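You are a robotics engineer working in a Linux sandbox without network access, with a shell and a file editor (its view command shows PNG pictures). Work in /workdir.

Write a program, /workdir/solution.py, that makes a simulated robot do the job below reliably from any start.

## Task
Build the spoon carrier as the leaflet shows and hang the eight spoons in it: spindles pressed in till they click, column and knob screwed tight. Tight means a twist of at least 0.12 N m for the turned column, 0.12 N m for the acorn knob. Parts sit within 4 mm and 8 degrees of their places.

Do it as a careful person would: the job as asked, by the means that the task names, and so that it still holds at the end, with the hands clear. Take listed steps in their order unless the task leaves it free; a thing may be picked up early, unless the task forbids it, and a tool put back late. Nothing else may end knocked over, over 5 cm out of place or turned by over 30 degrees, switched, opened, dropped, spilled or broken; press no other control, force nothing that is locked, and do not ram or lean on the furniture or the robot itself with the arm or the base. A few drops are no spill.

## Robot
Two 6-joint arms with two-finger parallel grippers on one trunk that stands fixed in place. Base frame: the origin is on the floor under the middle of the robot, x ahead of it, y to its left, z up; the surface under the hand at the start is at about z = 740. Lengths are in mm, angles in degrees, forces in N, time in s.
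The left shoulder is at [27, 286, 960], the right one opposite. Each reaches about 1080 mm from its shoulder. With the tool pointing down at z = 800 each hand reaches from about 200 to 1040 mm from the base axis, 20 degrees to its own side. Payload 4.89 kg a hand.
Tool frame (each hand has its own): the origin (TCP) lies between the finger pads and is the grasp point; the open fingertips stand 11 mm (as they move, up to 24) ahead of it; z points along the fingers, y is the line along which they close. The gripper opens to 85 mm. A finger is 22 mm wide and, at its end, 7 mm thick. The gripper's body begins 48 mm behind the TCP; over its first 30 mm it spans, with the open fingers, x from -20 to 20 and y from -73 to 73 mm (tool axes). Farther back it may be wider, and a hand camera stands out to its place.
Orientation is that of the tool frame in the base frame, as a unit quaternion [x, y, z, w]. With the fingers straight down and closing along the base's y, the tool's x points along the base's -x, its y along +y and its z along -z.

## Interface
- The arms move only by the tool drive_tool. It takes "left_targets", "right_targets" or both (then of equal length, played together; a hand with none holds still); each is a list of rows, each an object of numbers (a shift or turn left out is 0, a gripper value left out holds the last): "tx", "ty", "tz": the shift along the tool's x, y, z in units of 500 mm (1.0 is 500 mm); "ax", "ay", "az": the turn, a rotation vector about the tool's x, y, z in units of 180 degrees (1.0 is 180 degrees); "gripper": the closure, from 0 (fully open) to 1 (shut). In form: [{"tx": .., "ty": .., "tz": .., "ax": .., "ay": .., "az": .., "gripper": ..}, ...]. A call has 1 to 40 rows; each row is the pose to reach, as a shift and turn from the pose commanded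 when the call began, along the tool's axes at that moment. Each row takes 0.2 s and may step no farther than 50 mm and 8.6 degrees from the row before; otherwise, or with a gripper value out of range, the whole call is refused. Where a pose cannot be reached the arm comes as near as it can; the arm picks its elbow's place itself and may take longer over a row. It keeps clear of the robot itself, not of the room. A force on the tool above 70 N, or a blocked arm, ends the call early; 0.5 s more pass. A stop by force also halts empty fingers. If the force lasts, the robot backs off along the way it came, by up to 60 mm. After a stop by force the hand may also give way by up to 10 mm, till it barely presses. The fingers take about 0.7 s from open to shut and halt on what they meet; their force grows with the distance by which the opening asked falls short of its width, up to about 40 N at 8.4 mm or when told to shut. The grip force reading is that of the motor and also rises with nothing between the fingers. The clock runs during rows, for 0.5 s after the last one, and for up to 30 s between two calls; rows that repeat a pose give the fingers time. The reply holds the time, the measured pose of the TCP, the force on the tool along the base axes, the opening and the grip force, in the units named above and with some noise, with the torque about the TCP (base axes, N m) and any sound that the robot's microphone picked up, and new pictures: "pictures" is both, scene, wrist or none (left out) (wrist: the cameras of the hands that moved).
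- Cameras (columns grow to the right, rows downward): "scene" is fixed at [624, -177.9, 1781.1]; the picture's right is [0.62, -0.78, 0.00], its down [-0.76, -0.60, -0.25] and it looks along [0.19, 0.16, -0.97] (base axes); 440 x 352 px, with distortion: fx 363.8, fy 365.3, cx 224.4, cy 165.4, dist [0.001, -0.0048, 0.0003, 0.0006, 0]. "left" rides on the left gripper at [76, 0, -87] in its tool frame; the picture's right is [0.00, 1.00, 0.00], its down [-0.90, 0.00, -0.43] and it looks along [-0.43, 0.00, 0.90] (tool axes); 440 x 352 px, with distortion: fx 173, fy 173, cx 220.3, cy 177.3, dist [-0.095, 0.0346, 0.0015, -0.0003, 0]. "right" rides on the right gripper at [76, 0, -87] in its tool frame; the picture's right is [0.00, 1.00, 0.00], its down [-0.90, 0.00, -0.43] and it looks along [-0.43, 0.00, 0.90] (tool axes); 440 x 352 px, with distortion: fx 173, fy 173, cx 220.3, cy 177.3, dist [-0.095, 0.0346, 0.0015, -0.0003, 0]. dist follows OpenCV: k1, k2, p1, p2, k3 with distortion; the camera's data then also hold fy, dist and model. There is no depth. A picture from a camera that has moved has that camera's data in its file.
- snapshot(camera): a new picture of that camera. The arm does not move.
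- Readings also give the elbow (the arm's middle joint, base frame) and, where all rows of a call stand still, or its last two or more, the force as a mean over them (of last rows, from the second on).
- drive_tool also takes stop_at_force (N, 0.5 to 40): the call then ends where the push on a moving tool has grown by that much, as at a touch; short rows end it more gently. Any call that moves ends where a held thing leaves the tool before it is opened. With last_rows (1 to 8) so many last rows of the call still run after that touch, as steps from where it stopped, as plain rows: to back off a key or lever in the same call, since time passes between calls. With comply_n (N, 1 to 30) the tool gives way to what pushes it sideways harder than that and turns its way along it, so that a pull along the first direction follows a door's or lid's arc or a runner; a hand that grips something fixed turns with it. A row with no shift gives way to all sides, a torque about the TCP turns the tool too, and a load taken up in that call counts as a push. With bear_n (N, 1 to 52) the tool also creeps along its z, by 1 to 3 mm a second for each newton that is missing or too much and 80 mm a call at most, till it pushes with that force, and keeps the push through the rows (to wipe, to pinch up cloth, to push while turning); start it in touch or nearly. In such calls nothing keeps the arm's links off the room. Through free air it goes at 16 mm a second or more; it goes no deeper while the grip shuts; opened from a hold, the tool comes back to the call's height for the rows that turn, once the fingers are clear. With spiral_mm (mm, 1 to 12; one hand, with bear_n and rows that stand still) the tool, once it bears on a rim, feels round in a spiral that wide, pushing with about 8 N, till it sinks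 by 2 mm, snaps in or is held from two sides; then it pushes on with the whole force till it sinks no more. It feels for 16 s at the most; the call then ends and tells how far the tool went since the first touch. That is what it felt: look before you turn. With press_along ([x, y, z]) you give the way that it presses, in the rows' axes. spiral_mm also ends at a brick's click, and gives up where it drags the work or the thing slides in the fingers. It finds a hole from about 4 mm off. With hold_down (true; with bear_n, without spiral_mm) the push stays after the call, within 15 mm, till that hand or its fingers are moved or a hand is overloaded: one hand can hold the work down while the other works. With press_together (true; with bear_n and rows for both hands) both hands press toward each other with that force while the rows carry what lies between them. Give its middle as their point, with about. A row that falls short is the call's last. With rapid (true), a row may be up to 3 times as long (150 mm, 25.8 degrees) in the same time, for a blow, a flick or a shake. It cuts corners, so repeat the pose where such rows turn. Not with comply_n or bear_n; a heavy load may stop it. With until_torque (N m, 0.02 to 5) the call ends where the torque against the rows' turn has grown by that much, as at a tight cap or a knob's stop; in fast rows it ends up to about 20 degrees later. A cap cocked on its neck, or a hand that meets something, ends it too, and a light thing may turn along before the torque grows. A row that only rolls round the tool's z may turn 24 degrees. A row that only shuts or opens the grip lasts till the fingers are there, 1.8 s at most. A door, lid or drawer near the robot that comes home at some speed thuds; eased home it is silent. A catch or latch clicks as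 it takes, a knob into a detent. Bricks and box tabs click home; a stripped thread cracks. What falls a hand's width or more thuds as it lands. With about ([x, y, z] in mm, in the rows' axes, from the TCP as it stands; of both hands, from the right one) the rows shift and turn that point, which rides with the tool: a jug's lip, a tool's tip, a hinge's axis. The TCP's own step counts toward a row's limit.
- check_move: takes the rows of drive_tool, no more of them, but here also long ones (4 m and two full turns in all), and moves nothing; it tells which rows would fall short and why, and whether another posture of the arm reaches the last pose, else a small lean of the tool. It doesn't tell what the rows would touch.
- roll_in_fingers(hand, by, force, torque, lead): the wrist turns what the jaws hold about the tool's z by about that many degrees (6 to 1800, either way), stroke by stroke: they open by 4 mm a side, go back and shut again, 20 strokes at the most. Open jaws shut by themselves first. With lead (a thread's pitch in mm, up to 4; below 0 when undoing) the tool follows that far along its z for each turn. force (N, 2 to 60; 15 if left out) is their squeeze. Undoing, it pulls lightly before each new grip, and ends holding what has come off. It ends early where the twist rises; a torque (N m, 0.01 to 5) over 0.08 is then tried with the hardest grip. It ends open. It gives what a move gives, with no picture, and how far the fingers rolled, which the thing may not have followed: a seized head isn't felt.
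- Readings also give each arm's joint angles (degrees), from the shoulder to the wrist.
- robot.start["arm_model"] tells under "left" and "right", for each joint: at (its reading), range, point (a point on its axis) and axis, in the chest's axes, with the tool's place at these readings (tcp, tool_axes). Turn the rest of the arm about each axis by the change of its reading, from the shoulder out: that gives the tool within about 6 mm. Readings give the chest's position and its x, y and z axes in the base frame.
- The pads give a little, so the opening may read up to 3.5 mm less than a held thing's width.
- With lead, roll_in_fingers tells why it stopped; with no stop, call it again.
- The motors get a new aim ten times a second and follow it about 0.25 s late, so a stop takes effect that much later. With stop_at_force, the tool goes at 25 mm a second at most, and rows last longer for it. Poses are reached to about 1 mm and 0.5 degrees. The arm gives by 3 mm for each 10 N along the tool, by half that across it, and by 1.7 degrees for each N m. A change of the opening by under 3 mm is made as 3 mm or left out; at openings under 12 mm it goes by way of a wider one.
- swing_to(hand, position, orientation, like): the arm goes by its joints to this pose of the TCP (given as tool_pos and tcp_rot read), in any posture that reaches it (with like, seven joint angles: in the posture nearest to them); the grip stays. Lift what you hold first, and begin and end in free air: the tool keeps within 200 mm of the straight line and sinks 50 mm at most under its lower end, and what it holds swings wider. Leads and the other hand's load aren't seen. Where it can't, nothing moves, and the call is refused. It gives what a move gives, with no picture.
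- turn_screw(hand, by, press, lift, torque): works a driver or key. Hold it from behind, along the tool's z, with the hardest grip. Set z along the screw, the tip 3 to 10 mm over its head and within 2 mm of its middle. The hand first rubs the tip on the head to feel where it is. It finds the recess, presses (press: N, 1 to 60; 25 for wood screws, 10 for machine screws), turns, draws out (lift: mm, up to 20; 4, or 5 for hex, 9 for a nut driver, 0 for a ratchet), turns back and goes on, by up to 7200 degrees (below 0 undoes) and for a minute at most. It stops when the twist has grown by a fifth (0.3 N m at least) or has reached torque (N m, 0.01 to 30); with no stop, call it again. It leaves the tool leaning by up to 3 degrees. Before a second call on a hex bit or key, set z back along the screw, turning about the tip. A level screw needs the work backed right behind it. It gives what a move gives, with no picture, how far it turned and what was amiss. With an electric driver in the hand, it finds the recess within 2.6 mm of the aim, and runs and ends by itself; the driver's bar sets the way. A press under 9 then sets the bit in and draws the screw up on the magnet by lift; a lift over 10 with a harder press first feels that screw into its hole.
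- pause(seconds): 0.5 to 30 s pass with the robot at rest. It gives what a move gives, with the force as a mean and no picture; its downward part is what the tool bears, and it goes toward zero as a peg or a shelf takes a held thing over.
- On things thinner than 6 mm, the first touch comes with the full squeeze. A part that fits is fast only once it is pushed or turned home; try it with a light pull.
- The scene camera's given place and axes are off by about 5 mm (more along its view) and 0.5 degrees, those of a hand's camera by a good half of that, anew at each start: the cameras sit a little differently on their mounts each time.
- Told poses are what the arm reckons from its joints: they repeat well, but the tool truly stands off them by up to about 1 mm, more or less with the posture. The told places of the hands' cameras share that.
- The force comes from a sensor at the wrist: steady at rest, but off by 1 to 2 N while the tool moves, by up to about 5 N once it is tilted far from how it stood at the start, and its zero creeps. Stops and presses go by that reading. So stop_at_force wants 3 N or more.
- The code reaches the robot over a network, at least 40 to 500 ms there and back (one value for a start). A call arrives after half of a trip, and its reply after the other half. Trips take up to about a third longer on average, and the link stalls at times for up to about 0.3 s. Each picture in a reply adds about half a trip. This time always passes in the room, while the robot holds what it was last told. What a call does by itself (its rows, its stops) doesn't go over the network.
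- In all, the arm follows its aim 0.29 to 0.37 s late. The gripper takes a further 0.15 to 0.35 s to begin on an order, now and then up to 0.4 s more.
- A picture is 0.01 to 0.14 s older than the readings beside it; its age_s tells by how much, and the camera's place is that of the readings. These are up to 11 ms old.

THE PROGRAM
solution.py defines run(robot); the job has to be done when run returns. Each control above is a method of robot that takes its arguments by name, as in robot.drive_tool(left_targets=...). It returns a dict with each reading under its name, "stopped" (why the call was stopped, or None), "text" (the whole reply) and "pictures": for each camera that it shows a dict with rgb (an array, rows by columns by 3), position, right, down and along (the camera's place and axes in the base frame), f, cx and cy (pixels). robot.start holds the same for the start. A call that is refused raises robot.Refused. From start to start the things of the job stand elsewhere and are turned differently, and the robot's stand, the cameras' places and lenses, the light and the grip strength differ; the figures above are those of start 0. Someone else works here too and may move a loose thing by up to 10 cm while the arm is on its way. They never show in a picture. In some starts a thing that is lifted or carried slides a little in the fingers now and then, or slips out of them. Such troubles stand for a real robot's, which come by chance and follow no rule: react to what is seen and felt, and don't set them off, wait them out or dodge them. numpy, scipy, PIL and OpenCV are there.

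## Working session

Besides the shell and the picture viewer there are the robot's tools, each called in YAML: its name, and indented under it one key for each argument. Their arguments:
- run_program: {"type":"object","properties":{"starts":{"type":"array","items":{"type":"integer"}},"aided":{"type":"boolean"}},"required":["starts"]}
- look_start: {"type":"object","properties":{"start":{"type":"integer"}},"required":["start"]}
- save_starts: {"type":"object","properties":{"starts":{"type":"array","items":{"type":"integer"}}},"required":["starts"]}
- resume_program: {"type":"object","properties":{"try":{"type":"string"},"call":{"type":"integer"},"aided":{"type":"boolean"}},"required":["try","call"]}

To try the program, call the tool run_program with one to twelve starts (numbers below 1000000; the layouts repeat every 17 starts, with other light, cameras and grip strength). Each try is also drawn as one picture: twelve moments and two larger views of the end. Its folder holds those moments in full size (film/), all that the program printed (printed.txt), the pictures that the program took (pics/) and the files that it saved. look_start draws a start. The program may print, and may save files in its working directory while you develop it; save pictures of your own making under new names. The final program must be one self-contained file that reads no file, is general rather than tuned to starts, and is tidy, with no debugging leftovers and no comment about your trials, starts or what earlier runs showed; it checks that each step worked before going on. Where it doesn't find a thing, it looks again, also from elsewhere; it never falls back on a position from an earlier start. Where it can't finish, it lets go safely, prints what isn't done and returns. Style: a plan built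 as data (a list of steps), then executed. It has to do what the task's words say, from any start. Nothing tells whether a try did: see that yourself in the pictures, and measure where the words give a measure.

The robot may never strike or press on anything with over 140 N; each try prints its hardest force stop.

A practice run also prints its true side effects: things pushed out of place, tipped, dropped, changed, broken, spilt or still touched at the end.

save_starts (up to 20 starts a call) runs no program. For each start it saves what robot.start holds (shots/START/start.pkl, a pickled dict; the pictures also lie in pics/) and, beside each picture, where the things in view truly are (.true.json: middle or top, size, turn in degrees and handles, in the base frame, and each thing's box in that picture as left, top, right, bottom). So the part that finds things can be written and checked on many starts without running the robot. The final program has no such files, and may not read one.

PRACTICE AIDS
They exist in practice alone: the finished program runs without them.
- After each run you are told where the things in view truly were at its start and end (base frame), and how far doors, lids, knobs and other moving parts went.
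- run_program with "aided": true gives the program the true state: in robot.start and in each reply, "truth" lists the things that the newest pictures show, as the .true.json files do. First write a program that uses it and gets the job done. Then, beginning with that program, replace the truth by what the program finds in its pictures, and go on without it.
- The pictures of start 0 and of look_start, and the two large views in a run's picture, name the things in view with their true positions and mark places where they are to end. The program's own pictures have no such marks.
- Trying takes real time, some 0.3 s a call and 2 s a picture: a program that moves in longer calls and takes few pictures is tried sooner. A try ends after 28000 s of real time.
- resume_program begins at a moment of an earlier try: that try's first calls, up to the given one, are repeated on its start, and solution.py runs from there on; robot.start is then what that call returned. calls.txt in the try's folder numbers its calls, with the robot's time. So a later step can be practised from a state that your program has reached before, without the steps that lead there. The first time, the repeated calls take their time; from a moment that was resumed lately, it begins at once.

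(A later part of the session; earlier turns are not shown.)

```bash
cd /workdir; cat src/a_base.py src/b_robot.py src/c_view.py
```

```text
"""Builds the spoon carrier from its leaflet and hangs the eight spoons in it.

Lengths are in mm, angles in degrees, forces in N. A pose is a 4 x 4 matrix, and
the geometry functions take stacks of poses as well. Each part has its origin at
the middle of its lower end and its z along its axis.
"""
import itertools
from dataclasses import dataclass, field

import cv2
import numpy as np
from scipy.optimize import least_squares, linear_sum_assignment
from scipy.spatial import cKDTree
from scipy.spatial.transform import Rotation

TABLE = 740.0
HANDS = {"left": 1.0, "right": -1.0}
X, Y, Z = np.eye(3)
RANDOM = np.random.default_rng(0)


class Trouble(Exception):
    """An attempt went wrong; the step may be tried again."""


# ---------------------------------------------------------------- poses

def norm(v):
    return np.linalg.norm(v, axis=-1)


def unit(v):
    return v / np.maximum(norm(v), 1e-9)[..., None]


def dot(a, b):
    return (a * b).sum(-1)


def pose(place=(0, 0, 0), axes=np.eye(3)):
    place, axes = np.asarray(place, float), np.asarray(axes, float)
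    out = np.zeros(np.broadcast_shapes(place.shape[:-1], axes.shape[:-2]) + (4, 4))
    out[..., :3, :3], out[..., :3, 3], out[..., 3, 3] = axes, place, 1
    return out


def spin(vector):
    """The pose turned by a rotation vector."""
    vector = np.asarray(vector, float)
    axes = Rotation.from_rotvec(np.radians(vector).reshape(-1, 3)).as_matrix()
    return pose(axes=axes.reshape(vector.shape[:-1] + (3, 3)))


def turn(axis, angle):
    return spin(np.multiply.outer(angle, axis))


def shift(axis, length):
    return pose(np.multiply.outer(length, axis))


def inverse(T):
    axes = np.swapaxes(T[..., :3, :3], -1, -2)
    return pose(-(axes @ T[..., :3, 3:])[..., 0], axes)


def at(T):
    return T[..., :3, 3]


def apply(T, points):
    return points @ np.swapaxes(T[..., :3, :3], -1, -2) + T[..., None, :3, 3]


def rotation_vector(T):
    vector = Rotation.from_matrix(T[..., :3, :3].reshape(-1, 3, 3)).as_rotvec(degrees=True)
    return vector.reshape(T.shape[:-2] + (3,))


def bearing(v):
    return np.degrees(np.arctan2(v[..., 1], v[..., 0]))


def slant(v):
    """The angle between a unit vector and the vertical."""
    return np.degrees(np.arccos(np.clip(v[..., 2], -1, 1)))


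def wrap(angle, period=360):
    return (angle + period / 2) % period - period / 2


def grid(*ranges):
    """All combinations of the given values, one array for each range."""
    return [a.ravel() for a in np.meshgrid(*ranges, indexing="ij")]


def ring(radius, height, count=24, start=0.0):
    a = np.radians(start + np.arange(count) * 360 / count)
    return np.stack([radius * np.cos(a), radius * np.sin(a), np.full(count, float(height))], -1)


DOWN = turn(Y, 180)


# ---------------------------------------------------------------- the robot's build

CAMERA = np.array([76.0, 0.0, -87.0])
LINK_RADIUS = 72.0
JOINT_LOW = np.array([-165, -90, 8, -60, 12, -172.0])
JOINT_HIGH = np.array([165, 108, 158, 268, 165, 172.0])


def fingertip(gap):
    """How far the fingertips stand ahead of the TCP."""
    return np.sqrt(57.5 ** 2 - (gap / 2 - 5.5) ** 2) - 33


def corners(xs, ys, zs):
    return np.stack(grid(xs, ys, zs), -1).astype(float)


def finger_pieces(gap):
    """Convex pieces that cover the gripper as its own camera sees it."""
    tip, half = fingertip(gap), gap / 2
    pad = corners([-11, 11], [half, half + 8], [tip, tip - 38])
    heel = corners([-14, 14], [half + 1, half + 22], [tip - 41, tip - 50])
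    links = np.r_[heel, corners([-14, 14], [4, 70], [-62])]
    finger = [pad, np.r_[pad[1::2], heel, corners([-8, 8], [half + 12], [tip - 15])], links]
    return finger + [piece * [1, -1, 1] for piece in finger] + [corners([-20, 20], [-45, 45], [-52, -62])]


def hand_spheres(gap):
    """Spheres (x, y, z, radius) that cover the gripper and its camera."""
    tip, half = fingertip(gap), gap / 2
    finger = [(x, half + 4, tip - back, 4) for x in (-7, 0, 7) for back in (4, 11, 18)]
    finger += [(x, half + 7, tip - back, 7) for x in (-4, 4) for back in (25, 34)]
    finger += [(0, y, z, 14) for y, z in np.linspace((half + 12, tip - 47), (44 + 0.35 * half, -56), 3)]
    finger += [(0, 26, -68, 22), (0, 42 + 0.25 * half, -68, 22)]
    body = [(0, 0, -68, 22), (0, 0, -112, 40), (0, 0, -150, 44), (0, 0, -195, 48), (48, 0, -100, 24), (82, 0, -98, 32)]
    return np.r_[finger, np.multiply(finger, (1, -1, 1, 1)), body]


def shoulder(hand):
    return np.array([60, 420 * HANDS[hand], 960])


@dataclass
class Posture:
    """How an arm stands for a stack of tool poses."""
    possible: np.ndarray
    strain: np.ndarray
    roll: np.ndarray
    links: np.ndarray


def posture(hand, tools):
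    side, way = HANDS[hand], tools[..., :3, 2]
    wrist = at(tools) - 242 * way - shoulder(hand)
    swing = np.radians(bearing(wrist)) + side * np.arcsin(np.minimum(134 / norm(wrist[..., :2]), 1))
    out = np.stack([np.cos(swing), np.sin(swing), 0 * swing], -1)
    across = np.cross(Z, out)
    link = unit(np.cross(way, across))
    knuckle = wrist - 100 * link
    ahead, up = dot(knuckle, out), knuckle[..., 2]
    stretch = np.hypot(ahead, up)
    bend = np.arccos(np.clip((stretch ** 2 - 425 ** 2 - 392 ** 2) / (2 * 425 * 392), -1, 1))
    lift = np.arctan2(ahead, up) - np.arctan2(392 * np.sin(bend), 425 + 392 * np.cos(bend))
    pitch = lift + bend - np.arctan2(dot(link, out), link[..., 2])
    roll = -side * np.arctan2(dot(np.cross(tools[..., :3, 0], link), way), -dot(link, tools[..., :3, 0]))
    angles = np.degrees(np.stack([-side * swing, lift, bend, pitch + np.pi / 2,
                                  np.pi / 2 + side * np.arcsin(dot(way, across).clip(-1, 1)), roll], -1))
    angles[..., 3] = wrap(angles[..., 3] - 104) + 104
    spare = np.minimum(angles - JOINT_LOW, JOINT_HIGH - angles)
    elbow = 425 * (np.sin(lift)[..., None] * out + np.cos(lift)[..., None] * Z)
    forearm = ahead[..., None] * out + up[..., None] * Z
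    links = [wrist, knuckle, (wrist + knuckle) / 2, (knuckle + forearm) / 2]
    links += [forearm + t * (elbow - forearm) for t in (0, 0.15, 0.3, 0.45, 0.6)]
    strain = ((1 - spare / (25, 10, 22, 25, 30, 12)).clip(0) ** 2).sum(-1) * 2
    return Posture((spare > 0).all(-1), strain, angles[..., 5], np.stack(links, -2) + shoulder(hand))


def between(hand, start, end, stride=None, swing=None, shares=None):
    """Poses on the straight way from start to end, rolling the way that the wrist allows."""
    axis = np.cross(start[:3, 2], end[:3, 2])
    tilt = unit(axis) * np.degrees(np.arctan2(norm(axis), start[:3, 2] @ end[:3, 2]))
    twist = bearing((inverse(spin(tilt) @ start) @ end)[:3, 0])
    rolls = posture(hand, np.array([start, end])).roll
    twist += 360 * round((HANDS[hand] * (rolls[0] - rolls[1]) - twist) / 360)
    if shares is None:
        count = max(1, norm(at(end) - at(start)) / stride, np.hypot(norm(tilt), twist) / swing)
        shares = np.linspace(0, 1, int(np.ceil(count)) + 1)[1:]
    poses = turn(tilt, shares) @ start @ turn(Z, shares * twist)
    poses[:, :3, 3] = at(start) + np.outer(shares, at(end) - at(start))
    return poses


# ---------------------------------------------------------------- pictures

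AREA = (560.0, 1240.0, -720.0, 780.0)


def blur(image, sigma):
    return cv2.GaussianBlur(image, (0, 0), sigma) if sigma > 0.3 else image


def lookup(image, uv):
    """The image's values at pixel positions of any shape; zero outside."""
    flat = np.ascontiguousarray(uv, np.float32).reshape(-1, uv.shape[-2], 2)
    values = cv2.remap(image, flat, None, cv2.INTER_LINEAR)
    return values.reshape(uv.shape[:-1] + image.shape[2:])


def plane(area, height, cell):
    """The points of a level raster: rows along x, columns along y."""
    x, y = np.meshgrid(np.arange(*area[:2], cell), np.arange(*area[2:], cell), indexing="ij")
    return np.stack([x, y, np.full_like(x, height)], -1)


class View:
    """One picture of a hand camera, as maps of how much each pixel looks like a material."""

    def __init__(self, picture, tool, gap, trim=np.zeros(6), table_colour=None):
        self.picture, self.tool = picture, tool
        self.rgb = picture["rgb"].astype(np.float32)
        self.set_trim(trim)
        fingers = self.silhouette([apply(tool, piece) for piece in finger_pieces(gap)])
        self.open = 1 - cv2.dilate(fingers, np.ones((5, 5) if trim.any() else (13, 13)))
        uv = self.project(plane((640, 1080, -650, 700), TABLE, 10))
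        seen = lookup(self.rgb, uv)[lookup(self.open, uv) > 0.9]
        seen = seen / seen.mean(1, keepdims=True).clip(1)
        if table_colour is None:
            table_colour = np.median(seen, 0)
        for _ in range(8):
            alike = seen[norm(seen - table_colour) < 0.06]
            table_colour = np.median(alike, 0) if len(alike) > 30 else table_colour
        self.table_colour = table_colour
        even = self.rgb / table_colour.astype(np.float32)
        grey = even.mean(2)
        light = blur(grey * self.open, 5) / (blur(self.open, 5) + 1e-3) + 10
        red, yellow = (even[..., 0] - even[..., 1]) / light, (even[..., 1] - even[..., 2]) / light
        bright = grey / light - 1
        self.grey = grey
        self.maps = {
            "walnut": np.clip((red - 0.6 * yellow) / 0.17, -0.3, 1),
            "boxwood": np.clip((yellow - 0.8 * np.abs(red)) / 0.25, -0.3, 1),
            "pine": np.clip((yellow - 0.5 * red + 0.15 * bright) / 0.13, -0.3, 1),
            "cherry": np.clip((red + yellow) / 0.3, -0.3, 1),
            "paper": np.clip(-(red + yellow) / 0.3, 0, 1),
            "brass": np.clip((blur(yellow - 0.5 * red, 0.8) - blur(yellow - 0.5 * red, 3.5)) / 0.12, -0.3, 1.5),
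            "table": 1 - np.clip(np.hypot(blur(red, 1), blur(yellow, 1)) / 0.07 - 1.2, 0, 1),
        }

    def set_trim(self, trim):
        """Corrects the camera's told pose by a shift and a turn in its own axes."""
        told = pose(self.picture["position"],
                    np.transpose([self.picture[k] for k in ("right", "down", "along")]))
        self.camera = told @ pose(trim[:3]) @ spin(trim[3:])
        self.eye = at(self.camera)

    def project(self, points):
        p = self.picture
        q = (points - self.eye) @ self.camera[:3, :3]
        depth = np.maximum(q[..., 2], 0.4 * np.hypot(q[..., 0], q[..., 1]) + 1e-6)
        x, y = q[..., 0] / depth, q[..., 1] / depth
        r2 = x * x + y * y
        k1, k2, p1, p2, k3 = p["dist"]
        gain = np.maximum(1 + r2 * (k1 + r2 * (k2 + r2 * k3)), 0.7)
        return np.stack([p["cx"] + p["f"] * (x * gain + 2 * p1 * x * y + p2 * (r2 + 2 * x * x)),
                         p["cy"] + p["fy"] * (y * gain + 2 * p2 * x * y + p1 * (r2 + 2 * y * y))], -1)

    def silhouette(self, pieces, zoom=1):
        mask = np.zeros(np.multiply(self.rgb.shape[:2], zoom), np.float32)
        for piece in pieces:
            corners = ((self.project(piece) + 0.5) * zoom - 0.5) * 16
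            cv2.fillConvexPoly(mask, cv2.convexHull(corners.round().astype(np.int32)), 1, shift=4)
        return mask

    def outline(self, pieces):
        """Samples of a body's outline: the body's point, the pixels from it to the edge, the edge's normal."""
        zoom = 3
        mask = self.silhouette(pieces, zoom).astype(np.uint8)
        points, pixels, normals = np.concatenate(pieces), [np.zeros((0, 2))], [np.zeros((0, 2))]
        loops = [c[:, 0] for c in cv2.findContours(mask, cv2.RETR_EXTERNAL, cv2.CHAIN_APPROX_NONE)[0]]
        stride = max(3, sum(map(len, loops)) // 140)
        for loop in loops:
            along = unit(np.roll(loop, -4, 0) - np.roll(loop, 4, 0))[::stride]
            pixels.append((loop[::stride] + 0.5) / zoom - 0.5)
            normals.append(along[:, ::-1] * [-1, 1])
        pixels, normals = np.concatenate(pixels), np.concatenate(normals)
        projected = self.project(points)
        nearest = cKDTree(projected).query(pixels)[1]
        return points[nearest], pixels - projected[nearest], normals


def calibrate(views):
    """Finds how a hand camera sits on its mount: the table's grain must coincide in all its views."""
    cell, tile, search = 2.0, 32, 8
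    raster = plane(AREA, TABLE, cell)
    trim = np.zeros(6)
    for _ in range(2):
        grains = []
        for view in views:
            view.set_trim(trim)
            uv = view.project(raster)
            steep = unit(view.eye - raster)[..., 2] > 0.62
            bare = (lookup(view.maps["table"] * view.open, uv) > 0.7) & steep
            bare = cv2.erode(bare.astype(np.float32), np.ones((5, 5)))
            shade = np.log(lookup(view.grey, uv) + 10)
            grain = blur(shade, 0.9) - blur(shade * bare, 3.5) / (blur(bare, 3.5) + 1e-4)
            grains.append((np.tanh(grain / 0.04) * bare, bare))
        matches = []
        corners = grid(*[np.arange(search, n - tile - search, tile * 3 // 4) for n in raster.shape[:2]])
        for (a, b), (i, j) in itertools.product(itertools.combinations(range(len(views)), 2), zip(*corners)):
            patch = np.s_[i:i + tile, j:j + tile]
            if (grains[a][1][patch] * grains[b][1][patch]).mean() < 0.6:
                continue
            around = grains[b][0][i - search:i + tile + search, j - search:j + tile + search]
            likeness = cv2.matchTemplate(around, grains[a][0][patch], cv2.TM_CCOEFF_NORMED)
            _, best, _, (col, row) = cv2.minMaxLoc(likeness)
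            if best < 0.5 or not (0 < row < 2 * search and 0 < col < 2 * search):
                continue
            c = likeness[row - 1:row + 2, col - 1:col + 2]
            cross = (c[0, 2] + c[2, 0] - c[0, 0] - c[2, 2]) / 4
            curve = np.array([[2 * best - c[0, 1] - c[2, 1], cross], [cross, 2 * best - c[1, 0] - c[1, 2]]])
            if np.linalg.eigvalsh(curve)[0] < 0.005:
                continue
            offset = np.linalg.solve(curve, [(c[2, 1] - c[0, 1]) / 2, (c[1, 2] - c[1, 0]) / 2])
            middle = raster[i + tile // 2, j + tile // 2]
            other = middle + np.append(offset + [row - search, col - search], 0) * cell
            matches.append((a, b, middle, other, np.linalg.cholesky(curve / (1.1 - best)).T))
        if len(matches) < 25:
            raise Trouble("too little of the table was seen to calibrate a camera")
        first, second, here, there, weight = map(np.array, zip(*matches))
        cameras = np.array([view.camera for view in views])
        told = cameras @ inverse(pose(trim[:3]) @ spin(trim[3:]))
        rays = [apply(inverse(cameras[k]), p[:, None])[:, 0] for k, p in ((first, here), (second, there))]

        def mismatch(guess):
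            ends = []
            for k, ray in zip((first, second), rays):
                camera = (told @ pose(guess[:3]) @ spin(guess[3:]))[k]
                way = (camera[:, :3, :3] @ ray[..., None])[..., 0]
                ends.append(at(camera) + way * ((TABLE - at(camera)[:, 2]) / way[:, 2])[:, None])
            return np.r_[(weight @ (ends[0] - ends[1])[:, :2, None]).ravel(), guess * ([0.1] * 3 + [1] * 3)]

        trim = least_squares(mismatch, trim, loss="cauchy", f_scale=0.5).x
    for view in views:
        view.set_trim(trim)
    return trim
```

```bash
cd /workdir; cat src/d_parts.py src/e_fit.py
```

```text
# ---------------------------------------------------------------- the things

@dataclass
class Layer:
    """What is seen of one material: the outline of convex pieces, or small spots."""
    material: str
    pieces: list = field(default_factory=list)
    spots: np.ndarray = None
    weight: float = 1.0


@dataclass
class Grasp:
    """The tool's pose in a part's frame, the width gripped, the opening to come with, and a cost."""
    pose: np.ndarray
    width: float
    opening: float
    cost: float


@dataclass(eq=False)
class Kind:
    """A sort of thing.

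    solids: upright blocks (half length, half width, radius around them, bottom, top) that contain it.
    slack: how far a fit may shift and turn it at rest; sure: the score from which it counts as seen.
    rests: its poses above a point of the table; period: the turn after which it looks the same (0: any).
    """
    name: str
    layers: list
    solids: list
    slack: tuple
    sure: float
    rests: list = field(default_factory=lambda: [pose()])
    period: float = 0
    grasps: list = field(default_factory=list)

    def __post_init__(self):
        self.material = self.layers[0].material
        self.pieces = [piece for layer in self.layers for piece in layer.pieces]
        points = np.concatenate(self.pieces)
        self.points = points[np.unique((points // 11).astype(int), axis=0, return_index=True)[1]]
        self.length = points[:, 2].max()
        self.middle = shift(Z, self.length / 2)
        self.size = norm(points - at(self.middle)).max()
        self.turns = turn(Z, np.arange(0, 360, self.period or 15))


@dataclass(eq=False)
class Thing:
    """A thing where it was last known to be; one that stands in another moves with it."""
    kind: Kind
    local: np.ndarray
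    holder: object = None
    lost: bool = False
    fast: bool = False
    measured: set = field(default_factory=set)

    @property
    def pose(self):
        return self.local if self.holder is None else self.holder.pose @ self.local

    @property
    def middle(self):
        return at(self.pose @ self.kind.middle)

    def put(self, T, holder=None):
        self.local, self.holder, self.lost = T if holder is None else inverse(holder.pose) @ T, holder, False


@dataclass(eq=False)
class Seat:
    """A place for a part in a holder, or on the table if there is none.

    The part comes in from rise above it, can first touch at depth above it, and is in within play of it.
    """
    holder: Thing
    local: np.ndarray
    rise: float = 40
    depth: float = 6
    play: float = 5

    @property
    def pose(self):
        return self.local if self.holder is None else self.holder.pose @ self.local


def lathe(*profile, squash=1.0):
    """The convex pieces of a turned body from its (height, radius) pairs."""
    count = 4 * int(max(4, max(r for _, r in profile) / 6))
    return [np.concatenate([ring(r, s, count) for s, r in np.linspace(a, b, 2 + int(abs(b[0] - a[0]) / 12))])
            * [squash, 1, 1] for a, b in zip(profile, profile[1:])]


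def slab(xs, ys, zs):
    """A box as one convex piece, with points along its edges."""
    limits = (xs, ys, zs)
    return [np.concatenate([corners(*[np.linspace(*r, 2 + int((r[1] - r[0]) / 10)) if i == k else r
                                      for i, r in enumerate(limits)]) for k in range(3)])]


def moved(pieces, *poses):
    return [apply(T, piece) for T in poses for piece in pieces]


def circles(radii, height, start):
    return np.concatenate([ring(r, height, 8, start) for r in radii])


def lying(height, length, pitch=0):
    """The rest of a thing on its side, with its -x up."""
    return shift(Z, height) @ turn(Y, 90 - pitch) @ shift(Z, -length / 2)


def grasp(tilt, height, width, ahead, aside=0, room=16, cost=0):
    """The point of the part's axis at height lies at (aside, 0, ahead) in a tool that leans by tilt from that axis."""
    return Grasp(shift(Z, height) @ turn(Y, tilt) @ DOWN @ pose((-aside, 0, -ahead)), width, width + room, cost)


def side_grasp(tilt, height, width, depth, aside=0, **more):
    """A grasp of a lying part whose fingers reach only depth below its axis."""
    sine, cosine = np.sin(np.radians(abs(tilt))), np.cos(np.radians(tilt))
    ahead = fingertip(width) - (depth - (11 - aside) * abs(cosine)) / sine
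    return grasp(tilt, height, width, ahead, aside * np.sign(tilt * cosine), **more)


def side_grasps(height, width, depth, cost):
    return [side_grasp(t * sign, height, width, depth, room=8 + 0.65 * depth, cost=cost + abs(t - 55) / 30)
            for sign in (-1, 1) for t in (35, 46, 58, 72, 88, 108, 128, 145)
            if depth > 11 * abs(np.cos(np.radians(t))) + 1]


def hub_grasps(*tilts):
    return [grasp(t, 12 + abs(t) / 33, 30, 23.7, -np.clip(t / 2, -9, 9), cost=abs(t - tilts[0]) / 15) for t in tilts]


FOOT = Kind(
    "foot",
    [Layer("walnut", lathe((7.5, 58.6), (12.5, 58.6)) + lathe((12.5, 20), (36, 20))),
     Layer("paper", lathe((36, 4), (52, 4)), weight=0.5)],
    solids=[(0, 0, 62, 0, 14), (0, 0, 20, 0, 36), (0, 0, 4, 0, 52)], slack=(4, 4, 0, 0, 0, 0), sure=0.27,
    grasps=[grasp(t, 29, 40, 12, -4 * np.sign(t), room=20, cost=abs(t) / 30) for t in (0, 15, 28, 40, -15, -28)])

COLUMN = Kind(
    "column",
    [Layer("walnut", lathe((0, 15), (9, 15), (15, 11), (22, 12.5), (31, 13.3), (40, 12.8), (52, 10.5), (62, 9.5),
                           (66, 11), (68, 10), (76, 15), (79, 15), (79, 7), (141, 7), (141, 5.2), (162, 5.2))),
     Layer("paper", lathe((162, 4), (177, 4)), weight=0.2)],
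    solids=[(0, 0, 15, 0, 79), (0, 0, 7, 79, 141), (0, 0, 5, 141, 177)], slack=(12, 4, 5, 0, 5, 4), sure=0.22,
    rests=[lying(15, 177), lying(28, 177)],
    grasps=[hold for height, width, cost in ((34, 27, 0), (102, 14, 2), (152, 10.5, 6), (170, 9, 8), (6, 30, 6))
            for depth in (12.5, 7.5) for hold in side_grasps(height, width, depth, cost + 0.5 * (12.5 - depth))])

SLOTTED = Kind(
    "slotted wheel",
    [Layer("walnut", lathe((0, 82.5), (10, 82.5)) + lathe((10, 15), (22, 15))),
     Layer("brass", spots=circles((60, 68, 76), 10.5, 22.5))],
    solids=[(0, 0, 83, 0, 10), (0, 0, 15, 0, 22)], slack=(4, 4, 0, 0, 0, 7), sure=0.33, period=45,
    grasps=hub_grasps(33, 27, 42, 0))

SMALL = Kind(
    "small wheel",
    [Layer("walnut", lathe((0, 52), (10, 52)) + lathe((10, 15), (22, 15))),
     Layer("brass", spots=circles((28, 44), 10.5, 0))],
    solids=[(0, 0, 52, 0, 10), (0, 0, 15, 0, 22)], slack=(4, 4, 0, 0, 0, 7), sure=0.33, period=45,
    grasps=hub_grasps(0, 14, 28, -14))

SPINDLE = Kind(
    "spindle",
    [Layer("boxwood", lathe((0, 4.5), (10, 4.5), (10, 6.5), (14, 5.5), (24, 7), (38, 4.5), (44, 6.5), (48, 4.5),
                            (52, 6.2), (58, 6.2), (61, 5), (61, 3.1), (66, 3.1), (69, 1.5)))],
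    solids=[(0, 0, 6.5, 0, 61), (0, 0, 3, 61, 69)], slack=(4, 3, 0, 0, 0, 7), sure=0.17, rests=[lying(7, 69)],
    grasps=[grasp(t, 52, 12.5, 12.5, room=10, cost=abs(t) / 20) for t in (0, -10, 10, -20, 20, -30)]
    + [side_grasp(t, 50, 12.5, 5, 4, room=12, cost=4) for t in (-62, -80, 70)])

KNOB = Kind(
    "knob",
    [Layer("boxwood", lathe((0, 12), (5, 12), (5, 10), (8, 10), (13, 13.6), (24, 13.6), (31, 9), (35, 2.5), (38, 2)))],
    solids=[(0, 0, 13.6, 0, 29), (0, 0, 6, 29, 38)], slack=(4, 4, 0, 0, 0, 15), sure=0.17,
    rests=[lying(13.3, 38), pose()],
    grasps=side_grasps(18, 27, 11.5, 0) + side_grasps(18, 27, 7, 3) + [grasp(t, 18, 27, 15) for t in (0, 20)])

BOWL = slab((-2.5, 2.5), (-10.5, 10.5), (85, 91)) + moved(
    lathe((91, 7), (96, 12.5), (103, 15), (109, 15.5), (116, 14.6), (123, 11.5), (128, 6.5), (130, 2), squash=0.26),
    shift(X, -2))

SPOON = Kind(
    "spoon",
    [Layer("boxwood", lathe((0, 3), (4, 6), (85, 6), squash=0.42) + BOWL)],
    solids=[(0, 3.5, 2.5, 0, 85), (0, 11.5, 4, 85, 130)], slack=(5, 3, 0, 0, 0, 4), sure=0.2,
    rests=[lying(4, 130)], period=360,
    grasps=[grasp(t, 108, 31, 12, 2, room=13, cost=abs(t + 5) / 20) for t in (-5, 6, -14, -22, -30, -38)])

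BLOCK = Kind(
    "spindle block", [Layer("pine", slab((-120, 120), (-41.5, 41.5), (0, 15.5)))],
    solids=[(120, 42, 0, 0, 16), (80, 0, 4, 0, 28)], slack=(4, 4, 0, 0, 0, 3), sure=0.22, period=180)

RACK = Kind(
    "spoon rack", [Layer("cherry", slab((-48.4, 48.4), (-120.2, 120.2), (0, 109)))],
    solids=[(49, 121, 0, 0, 109)], slack=(4, 4, 0, 0, 0, 3), sure=0.17, period=180)

LEAFLET = Kind(
    "leaflet",
    [Layer("paper", slab((0, 3), (-210, 210), (0, 40)), weight=0.3),
     Layer("paper", slab((0, 3), (-210, 210), (0, 300)))],
    solids=[(4, 212, 0, 0, 310)], slack=(5, 35, 0, 0, 0, 2), sure=0.2, rests=[turn(Y, 30)], period=180)

EIGHTHS = np.arange(8) * 45.0

# For each part: its holder in the carrier, its seats there, and their rise, depth and play.
ASSEMBLY = {
    COLUMN: (FOOT, [shift(Z, 41)], 30, 11, 5),
    SLOTTED: (FOOT, [shift(Z, 114.5)], 118, 98, 6),
    SPINDLE: (SLOTTED, pose(ring(41.5, 2, 8, 22.5)), 78, 8, 4),
    SMALL: (SLOTTED, [shift(Z, 61)], 58, 37, 4.5),
    KNOB: (FOOT, [shift(Z, 207)], 26, 6, 3),
    SPOON: (SLOTTED, turn(Z, EIGHTHS) @ pose((-70.5, 0, -76)), 102, 86, 10),
}

# The same for the parts that come standing in a holder; a spoon's hollow faces its -x.
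SUPPLY = {
    SPINDLE: (BLOCK, pose(corners([-15, 23, 61, 99], [-21, 21], [7])), 75, 9, 4),
    SPOON: (RACK, pose(corners([-28, 28], [-84, -28, 28, 84], [24])), 105, 85, 10),
}


# ---------------------------------------------------------------- finding and measuring

def fit(layers, start, views, spread, about=None, firmness=0.004):
    """Moves a model till its outlines and studs lie on the pictures; returns its pose and a score.

    spread holds the uncertainty of the three shifts and three turns in the frame about.
    """
    about = pose(at(start)) if about is None else about
    spread = np.array(spread, float)
    free = spread > 0
    mean, cover = np.zeros(free.sum()), np.eye(free.sum())

    def poses(guesses):
        full = np.zeros((len(guesses), 6))
        full[:, free] = guesses * spread[free]
        return about @ pose(full[:, :3]) @ spin(full[:, 3:]) @ inverse(about) @ start

    for sigma, reach in ((2.2, 2.4), (1.2, 1.5), (0.7, 1.1)):
        now, probes = poses(mean[None])[0], []
        for view, layer in itertools.product(views, layers):
            if layer.pieces:
                points, offsets, normals = view.outline([apply(now, piece) for piece in layer.pieces])
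            else:
                points, offsets, normals = apply(now, layer.spots), np.zeros((len(layer.spots), 2)), None
            seen = lookup(view.open, (view.project(points) + offsets)[None])[0] > 0.9 if len(points) else []
            if np.sum(seen) >= 4:
                probes.append((view, blur(view.maps[layer.material], sigma if layer.pieces else sigma - 0.6),
                               apply(inverse(now), points[seen]), offsets[seen],
                               None if normals is None else normals[seen] * reach,
                               layer.weight * np.mean(seen)))
        if not probes:
            return start, 0.0

        def score(guesses):
            total, candidates = 0, poses(guesses)
            for view, image, points, offsets, across, weight in probes:
                uv = view.project(apply(candidates, points)) + offsets
                value = lookup(image, uv) if across is None else lookup(image, uv - across) - lookup(image, uv + across)
                total = total + weight * value.mean(1)
            return total / sum(probe[-1] for probe in probes)

        for _ in range(6):
            guesses = RANDOM.multivariate_normal(mean, cover, 50 * len(mean))
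            best = guesses[np.argsort(firmness * dot(guesses, guesses) - score(guesses))[:6 * len(mean)]]
            cover = 0.3 * cover + 0.7 * (best - mean).T @ (best - mean) / len(best)
            mean = best.mean(0)
        cover = 2 * cover + 0.002 * np.eye(len(mean))
    return poses(mean[None])[0], float(score(mean[None])[0])


def upright(T):
    return slant(T[..., :3, 2]) < 45


def refine(kind, start, views):
    """Fits a thing that rests on the table."""
    level = pose(at(start @ kind.middle)) @ turn(Z, bearing(start[:3, 1]) - 90)
    return fit(kind.layers, start, views, kind.slack, level)


def level_map(views, masks, material, raster):
    """How much each point of a raster looks like a material, over all views that show it."""
    total = weight = 0
    for view, mask in zip(views, masks):
        uv = view.project(raster)
        share = lookup(mask, uv) * unit(view.eye - raster)[..., 2] ** 6
        total, weight = total + share * lookup(view.maps[material], uv), weight + share
    return (total / (weight + 0.02)).astype(np.float32)


def unhidden(views, things):
    pieces = [piece for thing in things for piece in moved(thing.kind.pieces, thing.pose)]
    return [view.open * (1 - cv2.dilate(view.silhouette(pieces), np.ones((5, 5)))) for view in views]


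def template(pieces, half, cell, rim):
    """Weights that compare a body, seen from above, with a rim around it."""
    inside = np.zeros((2 * half + 1,) * 2, np.uint8)
    for piece in pieces:
        hull = cv2.convexHull(((piece[:, 1::-1] / cell + half) * 16).round().astype(np.int32))
        cv2.fillConvexPoly(inside, hull, 1, shift=4)
    depth, away = (cv2.distanceTransform(mask, cv2.DIST_L2, 3) * cell for mask in (inside, 1 - inside))
    band, border = (depth > 0) & (depth < 4 * rim), (away > 0) & (away < rim)
    return (band / band.sum() - border / border.sum()).astype(np.float32)


def search(kind, views, others, area, rests=None):
    """The likeliest pose of a thing within an area of the table, and its score."""
    cell, rim = (2.0, 7) if kind.material == "boxwood" else (3.0, 9)
    distinct = ({"walnut", "boxwood"}, {"walnut", "pine"})
    masks = unhidden(views, [thing for thing in others if {kind.material, thing.kind.material} not in distinct])
    guesses = []
    for rest in rests or kind.rests:
        pieces = moved(kind.layers[0].pieces, rest)
        half = int((norm(np.concatenate(pieces)[:, :2]).max() + rim) / cell) + 2
        level = 0 if kind is LEAFLET else pieces[0][:, 2].max() if upright(rest) else at(rest)[2]
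        raster = plane(np.add(area, np.multiply([-1, 1, -1, 1], half * cell)), TABLE + level, cell)
        image = level_map(views, masks, kind.material, raster)
        period = kind.period if upright(rest) else 360
        yaws = np.zeros(1) if period < 90 else np.arange(-period / 2, period / 2, max(3, 200 / half))
        scores = np.array([cv2.matchTemplate(image, template(moved(pieces, turn(Z, yaw)), half, cell, rim),
                                             cv2.TM_CCORR) for yaw in yaws])
        nudges = turn(Z, [-15, 0, 15]) if period == 45 else shift(X, [-20, 0, 20]) if kind is COLUMN else [pose()]
        for _ in range(4):
            k, i, j = np.unravel_index(scores.argmax(), scores.shape)
            place = pose(raster[i + half, j + half] - level * Z) @ turn(Z, yaws[k])
            guesses += [(scores[k, i, j], place @ nudge @ rest) for nudge in nudges]
            alike = np.abs(wrap(yaws - yaws[k], max(period, 90))) < 40
            scores[alike, max(i - 10, 0):i + 11, max(j - 10, 0):j + 11] = -1
    best = max(score for score, _ in guesses)
    fits = [refine(kind, T, views) + (score,) for score, T in guesses if score >= min(best, 0.6 * best)]
    return max(fits, key=lambda f: f[1] + f[2] / 2)[:2]


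def front_edge(views, things):
    """A frame on the table's front edge, its x pointing onto the table."""
    cell = 4.0
    raster = plane((500, 760, -500, 500), TABLE, cell)
    step = np.diff(blur(level_map(views, unhidden(views, things), "table", raster), 1.5), axis=0)
    xs, slopes = grid(np.arange(540, 720, 2.0), np.linspace(-0.2, 0.2, 41))
    rows = (xs[:, None] + slopes[:, None] * raster[0, :, 1] - raster[0, 0, 0]) / cell - 0.5
    best = lookup(step, np.stack(np.broadcast_arrays(np.arange(step.shape[1]), rows), -1)).sum(1).argmax()
    return pose((xs[best], 0, TABLE)) @ turn(Z, -np.degrees(np.arctan(slopes[best])))
```

```bash
cd /workdir; cat src/f_plan.py src/g_arm.py
```

```text
# ---------------------------------------------------------------- planning

BACK_OFF = 45.0


def root(thing):
    return root(thing.holder) if isinstance(thing.holder, Thing) else thing


class World:
    """What is known of the table: its things, its front edge and where the carrier is to stand."""

    def __init__(self):
        self.things, self.front, self.site = [], None, None

    def all(self, kind):
        return [thing for thing in self.things if thing.kind is kind]

    def one(self, kind):
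        return self.all(kind)[0]

    def mounted(self, kind):
        return [thing for thing in self.all(kind) if thing.holder is self.one(ASSEMBLY[kind][0])]

    def carrier(self):
        """The part by which the carrier is best seen from above."""
        return self.one(SLOTTED if self.mounted(SLOTTED) else FOOT)

    def update(self, thing, T):
        """Takes over a measured pose; the foot follows the wheel that stands over it."""
        if thing.holder is not None:
            thing.holder.put(pose((at(T) - at(thing.pose)) * (1, 1, 0)) @ thing.holder.pose)
        if upright(T) and upright(thing.pose):
            period = thing.kind.period or 1
            T = T @ turn(Z, period * round(bearing((inverse(T) @ thing.pose)[:3, 0]) / period))
        thing.put(T, thing.holder)

    def seats(self, table, kind):
        """The empty seats for a kind of part, out of ASSEMBLY or SUPPLY."""
        holder, places, *lengths = table[kind]
        seats = [Seat(self.one(holder), local, *lengths) for local in places]
        return [seat for seat in seats if all(part.holder is not seat.holder or norm(at(part.local) - at(seat.local)) > 12
                                              for part in self.all(kind))]

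    def distance(self, points, but=(), far=80.0):
        """From each point to the nearest thing, up to far."""
        flat = points.reshape(-1, 3)
        out, far = np.full(len(flat), np.inf), np.broadcast_to(far, points.shape[:-1]).ravel()
        low = flat[:, 2] - far
        for thing in self.things:
            if thing in but:
                continue
            T = thing.pose
            near = np.flatnonzero(low < apply(T, thing.kind.points)[:, 2].max() + 10)
            near = near[norm(flat[near] - thing.middle) < thing.kind.size + far[near]]
            if not len(near):
                continue
            local = (flat[near] - at(T)) @ T[:3, :3]
            for length, width, radius, bottom, top in thing.kind.solids:
                beside = (norm((np.abs(local[:, :2]) - (length, width)).clip(0)) - radius).clip(0)
                over = np.maximum(bottom - local[:, 2], local[:, 2] - top).clip(0)
                out[near] = np.minimum(out[near], np.hypot(beside, over))
        return np.minimum(out, far).reshape(points.shape[:-1])

    def room(self, tools, links, gap, but=(), load=None, far=30.0):
        """For each tool pose: the room between arm and things, and that over the table."""
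        spheres = hand_spheres(gap)
        if load is not None:
            points = apply(load.local, load.kind.points)
            spheres, but = np.r_[spheres, np.c_[points, np.full(len(points), 2)]], (*but, load)
        centres = np.concatenate([apply(tools, spheres[:, :3]), links], -2)
        radii = np.r_[spheres[:, 3], np.full(links.shape[-2], LINK_RADIUS)]
        return (self.distance(centres, but, radii + far) - radii).min(-1), (centres[..., 2] - radii).min(-1) - TABLE

    def price(self, hand, tools, gap, but=(), load=None, wanted=10.0):
        """The cost of each series of tool poses; endless where one is out of reach or touches something."""
        stand = posture(hand, tools)
        cost = np.full(len(tools), np.inf)
        able = stand.possible.all(1) & (np.ptp(stand.roll, axis=1) < 90)
        if able.any():
            room, height = (a.min(1) for a in self.room(tools[able], stand.links[able], gap, but, load, wanted))
            ease = stand.strain[able].max(1) + np.abs(stand.roll[able, 0]) / 300
            cost[able] = np.where((room > 0.8) & (height > 0.3), ease + 5 * (1 - room / wanted) ** 2, np.inf)
        return cost

    def route(self, hand, start, goal, gap, load=None):
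        """Rows of tool poses that lead from start to goal through free air."""
        ends = np.array([start, goal])
        stand = posture(hand, ends)
        if not stand.possible[1]:
            raise Trouble("a pose is out of reach")
        at_ends = np.minimum(*self.room(ends, stand.links, gap, load=load))
        for margin, count in ((22, 0), (22, 120), (13, 200), (6, 500)):
            ways = [detour(hand, start, goal) for _ in range(count)] or [ends]
            for way in sorted(ways, key=lambda way: travelled(way).sum()):
                if not posture(hand, way[1:]).possible.all():
                    continue
                legs = [between(hand, a, b, 7, 2.4) for a, b in zip(way, way[1:])]
                poses = np.concatenate([[start], *legs])
                gone = np.r_[0, travelled(poses).cumsum()]
                stand = posture(hand, poses)
                if not stand.possible[gone > 20].all() or np.abs(np.diff(stand.roll)).max() > 30:
                    continue
                room = np.minimum(*self.room(poses, stand.links, gap, load=load))
                need = np.minimum(at_ends[0] + 0.15 * gone, at_ends[1] + 0.15 * (gone[-1] - gone))
                if (room > np.minimum(need - 1.5, margin)).all():
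                    return thin(poses, room, np.cumsum([len(leg) for leg in legs]))
        raise Trouble("no free way was found")


def travelled(poses):
    """The length of each step between poses, a degree counting as 2 mm."""
    steps = inverse(poses[:-1]) @ poses[1:]
    return np.hypot(norm(at(steps)), 2 * norm(rotation_vector(steps)))


def detour(hand, start, goal):
    """A random way over one or two waypoints that lie higher or nearer to the robot."""
    shares = RANDOM.uniform(0, 1, 1) if RANDOM.random() < 0.3 else (RANDOM.uniform(-0.3, 0.4, 2) + (0, 0.9)).clip(0, 1)
    turned = np.sort(np.where(RANDOM.random(len(shares)) < 0.6, shares, RANDOM.random(len(shares))))
    points, top = between(hand, start, goal, shares=turned), RANDOM.uniform(880, 1130)
    for point, share in zip(points, shares):
        place = at(start) + share * (at(goal) - at(start))
        home = unit((shoulder(hand) - place) * (1, 1, 0))
        pull, stray, lean = RANDOM.random(3) < (0.4, 0.3, 0.3)
        place += pull * RANDOM.uniform(0, 160) * home + stray * RANDOM.normal(0, 70, 3)
        place[2] = max(place[2], top + RANDOM.normal(0, 20))
        point[:] = pose(place, (turn(np.cross(Z, home), lean * RANDOM.uniform(0, 30)) @ point)[:3, :3])
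    return np.array([start, *points, goal])


def thin(poses, room, stops):
    """Picks rows out of a fine path: shorter ones where there is little room, and a rest at each corner."""
    steps = inverse(poses[:-1]) @ poses[1:]
    shares = np.maximum(norm(at(steps)) / 43, norm(rotation_vector(steps)) / 7.6) / np.clip(room[1:] / 28, 0.35, 1)
    rows, filled = [], 0
    for i, share in enumerate(shares):
        if filled + share > 1 and filled:
            rows, filled = rows + [poses[i]], 0
        filled += share
        if i + 1 in stops:
            rows, filled = rows + [poses[i + 1]] * 2, 0
    return np.array(rows)


@dataclass
class Move:
    """One part brought to one seat: take and give are its turns about its own axis at the two ends."""
    hand: str
    part: Thing
    grasp: Grasp
    take: np.ndarray
    seat: Seat
    give: np.ndarray


def seat_of(part):
    """The place that a part is in now, as a seat."""
    supplied = part.kind in SUPPLY and part.holder is not None
    return Seat(part.holder, part.local, *SUPPLY[part.kind][2:] if supplied else ())


def handling(world, kind, seats, but, grasps=None, hands=HANDS, useful=None):
    """Costs and best turns, by hand, grasp and seat, of taking a part from a seat or setting it there."""
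    grasps = grasps or kind.grasps
    parts = (np.array([seat.pose for seat in seats])[:, None] @ kind.turns).reshape(-1, 1, 4, 4)
    rises = np.repeat([seat.rise for seat in seats], len(kind.turns))
    costs = np.full((len(hands), len(grasps), len(parts)), np.inf)
    for (i, hand), (j, hold) in itertools.product(enumerate(hands), enumerate(grasps)):
        if useful is not None and not useful[i, j]:
            continue
        tools = parts @ hold.pose
        able = np.flatnonzero(slant(-tools[:, 0, :3, 2]) < 95)
        for gap in (hold.opening, hold.width):
            if len(able):
                poses = (tools[able] @ shift(Z, np.linspace(0, -BACK_OFF, 4)) if gap == hold.opening
                         else shift(Z, np.outer(rises[able], (0, 0.3, 0.65, 1))) @ tools[able])
                cost = world.price(hand, poses, gap, but)
                costs[i, j, able] = cost if gap == hold.opening else np.maximum(cost, costs[i, j, able])
                able = able[np.isfinite(cost)]
        costs[i, j] += hold.cost / 2
    costs = costs.reshape(len(hands), len(grasps), len(seats), len(kind.turns))
    return costs.min(-1), costs.argmin(-1)


def resting_places(world, part):
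    """Seats where a part can wait: empty ones in its supply holder, else free spots of the table."""
    kind = part.kind
    if kind in SUPPLY:
        return world.seats(SUPPLY, kind)
    x, y, yaw = grid(np.arange(670, 900, 25), np.arange(-500, 501, 25), [0] if upright(kind.rests[0]) else EIGHTHS)
    places = pose(np.stack([x, y, np.full(len(x), TABLE)], -1)) @ turn(Z, yaw) @ kind.rests[0]
    points = apply(places, kind.points)
    room = np.minimum(world.distance(points, [part]), norm((points - world.site)[..., :2]) - 95).min(1)
    free = (room > 22) & (apply(inverse(world.front), points)[..., 0].min(1) > 25)
    cost = (50 - room).clip(0) / 10 + norm(at(places) - world.site) / 150 + RANDOM.uniform(0, 2, len(room))
    return [Seat(None, places[i]) for i in np.argsort(cost) if free[i]][:36]


def plan_move(world, parts, seats, hand_in_use):
    """The next move that brings one of the parts to one of the seats, by way of a resting place if need be."""
    kind = parts[0].kind
    if not seats:
        raise Trouble(f"there is no free place for the {kind.name}")
    takes, take_turns = (np.concatenate(a, -1) for a in zip(*[handling(world, kind, [seat_of(p)], [p]) for p in parts]))
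    takes += np.array([hand != hand_in_use for hand in HANDS])[:, None, None]
    gives, give_turns = handling(world, kind, seats, parts if len(parts) == 1 else ())
    costs = takes[..., None] + gives[..., None, :]
    pairs = costs.min((0, 1))
    matched = [(p, s) for p, s in zip(*linear_sum_assignment(pairs.clip(0, 30) ** 2)) if pairs[p, s] < np.inf]
    if matched:
        p, s = max(matched, key=lambda m: norm(at(seats[m[1]].pose) - shoulder(list(HANDS)[costs[:, :, m[0], m[1]].min(1).argmin()])))
    if not matched or pairs[p, s] > 12:
        stop = int(takes.min((0, 1)).argmin()) if not matched else p
        rests = resting_places(world, parts[stop])
        if rests:
            waits, wait_turns = handling(world, kind, rests, [parts[stop]],
                                         useful=np.minimum(takes[..., stop], gives.min(-1)) < np.inf)
            onward = (waits + gives.min(-1, keepdims=True)).min((0, 1))
            there = takes[..., stop, None] + waits + onward
            if there.min() < (pairs[p, s] - 3 if matched else np.inf):
                h, g, r = np.unravel_index(there.argmin(), there.shape)
                return Move(list(HANDS)[h], parts[stop], kind.grasps[g], kind.turns[take_turns[h, g, stop]],
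                            rests[r], kind.turns[wait_turns[h, g, r]])
    if not matched:
        raise Trouble(f"no way was found to take the {kind.name} to its place")
    h, g = np.unravel_index(costs[:, :, p, s].argmin(), costs.shape[:2])
    return Move(list(HANDS)[h], parts[p], kind.grasps[g], kind.turns[take_turns[h, g, p]],
                seats[s], kind.turns[give_turns[h, g, s]])


def in_the_way(world, places):
    """For each loose part: whether it lies too near to a carrier at each of the places."""
    needed = {COLUMN: 80, SLOTTED: 72, SMALL: 78, KNOB: 112}
    return {part: norm((apply(part.pose, part.kind.points) - places[..., None, :])[..., :2]).min(-1) < needed[part.kind]
            for part in world.things if part.kind in needed}


def choose_site(world):
    """A place for the carrier that both hands reach, clear of the holders and of as many parts as can be."""
    foot = world.one(FOOT)
    places = np.r_[[at(foot.pose)], corners(np.arange(660, 830, 8), np.arange(-240, 241, 8), [TABLE])]
    reach = np.max([norm((places - shoulder(hand))[:, :2]) for hand in HANDS], 0)
    cost = ((reach - 770).clip(0) / 32) ** 2 + 1.0 * (np.arange(len(places)) > 0)
    cost += ((88 - apply(inverse(world.front), places)[:, 0]).clip(0) / 8) ** 2
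    for kind, wanted in ((RACK, 165), (BLOCK, 150), (LEAFLET, 220)):
        others = [thing for thing in world.things if thing.kind is not kind]
        cost += ((wanted - world.distance(places + 5 * Z, others, wanted)) / 25) ** 2
    return places[(cost + 1.5 * sum(in_the_way(world, places).values())).argmin()]


def viewpoint(world, hand, now, thing, earlier=(), load=None):
    """A tool pose from which the hand's camera sees a thing well, and from another side than before."""
    target = thing.middle
    near = 150 + 0.55 * min(thing.kind.size, 130)
    around, lean, heading, far = grid(EIGHTHS, (6, 18, 30, 42), EIGHTHS, (near, near + 45, near + 100))
    rays = pose(target) @ turn(Z, around) @ turn(Y, lean) @ turn(Z, heading - around) @ DOWN @ shift(Z, -far)
    tools = rays @ turn(Y, 9) @ pose(-CAMERA)
    cost = world.price(hand, tools[:, None], 85 if load is None else 30, load=load, wanted=28) + lean / 20 + (far - near) / 60
    sight = target + (at(rays) - target)[:, None] * np.linspace(0.05, 0.7, 14)[:, None]
    family = [other for other in world.things if root(other) is root(thing)]
    cost += 5 * (1 - world.distance(sight, [*family, load], 25).min(1) / 25)
    for view in earlier:
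        cost += 0.2 * (30 - np.degrees(np.arccos((rays[:, :3, 2] @ unit(target - view.eye)).clip(-1, 1)))).clip(0)
    cost += norm(at(tools) - at(now)) / 400 + norm(rotation_vector(inverse(now) @ tools)) / 100
    if not np.isfinite(cost.min()):
        raise Trouble(f"the {hand} hand can't get a look at the {thing.kind.name}")
    return tools[cost.argmin()]


# ---------------------------------------------------------------- moving

class Arm:
    """One arm with its gripper and camera."""

    def __init__(self, robot, name, world):
        self.robot, self.name, self.world = robot, name, world
        self.reply, self.sounds = robot.start, ""
        self.trim, self.table_colour = np.zeros(6), None
        self.home = pose((430, 520 * HANDS[name], 1060)) @ DOWN

    def reading(self, name):
        return np.array(self.reply[f"{self.name}_{name}"], float)

    @property
    def pose(self):
        return pose(self.reading("tool_pos"), Rotation.from_quat(self.reading("tcp_rot")).as_matrix())

    @property
    def gap(self):
        return float(self.reading("finger_gap"))

    @property
    def held(self):
        return next((thing for thing in self.world.things if thing.holder is self), None)

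    def call(self, control, **arguments):
        """Runs a control and returns why it was stopped, if it was."""
        before, part = self.pose, self.held
        try:
            self.reply = getattr(self.robot, control)(**arguments)
        except self.robot.Refused as refusal:
            raise Trouble(f"{control} was refused: {refusal}") from None
        self.sounds += str(self.reply.get("heard") or "")
        if part is not None and self.gap < 3:
            part.put(pose((*at((before + self.pose) / 2)[:2], TABLE)) @ part.kind.rests[0])
            part.lost = True
            raise Trouble(f"the {part.kind.name} slipped out of the fingers")
        return self.reply["stopped"]

    def drive(self, poses, gap=None, **options):
        for first in range(0, len(poses), 21):
            steps = inverse(self.pose) @ np.array(poses[first:first + 21])
            rows = [dict(zip(("tx", "ty", "tz", "ax", "ay", "az"), map(float, row)))
                    for row in np.c_[at(steps) / 500, rotation_vector(steps) / 180]]
            if gap is not None:
                rows = [dict(row, gripper=1 - gap / 85) for row in rows]
            stopped = self.call("drive_tool", **{f"{self.name}_targets": rows}, **options)
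            if stopped:
                return stopped

    def arrive(self, poses, gap=None):
        stopped = self.drive(poses, gap)
        if norm(at(self.pose) - at(poses[-1])) > 6:
            raise Trouble(f"the {self.name} arm didn't arrive: {stopped}")

    def line(self, goal, stride=25):
        self.arrive([*between(self.name, self.pose, goal, stride, 6), goal])

    def travel(self, goal, gap=None):
        self.arrive(self.world.route(self.name, self.pose, goal, self.gap if gap is None else gap, self.held), gap)

    def feel(self, poses, force):
        """Follows poses until something is touched; tells whether that happened."""
        return bool(self.drive(poses, stop_at_force=force))

    def grip(self, gap):
        self.drive([self.pose], gap)

    def back_off(self):
        self.line(self.pose @ shift(Z, -BACK_OFF), 16)

    def look(self):
        picture = self.robot.snapshot(camera=self.name)["pictures"][self.name]
        return View(picture, self.pose, self.gap, self.trim, self.table_colour)


class Cell:
    """Both arms and what they know; one arm works while the other waits at its home."""

    def __init__(self, robot):
        self.world = World()
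        self.arms = {name: Arm(robot, name, self.world) for name in HANDS}
        self.arm = self.arms["left"]

    def use(self, hand):
        for arm in self.arms.values():
            if arm.name != hand and norm(at(arm.pose) - at(arm.home)) > 20:
                arm.travel(arm.home)
        self.arm = self.arms.get(hand, self.arm)
        return self.arm

    def use_nearest(self, thing):
        if self.arm.held is not None:
            return self.arm
        return self.use(min(HANDS, key=lambda h: norm(thing.middle - shoulder(h)) - 60 * (h == self.arm.name)))
```

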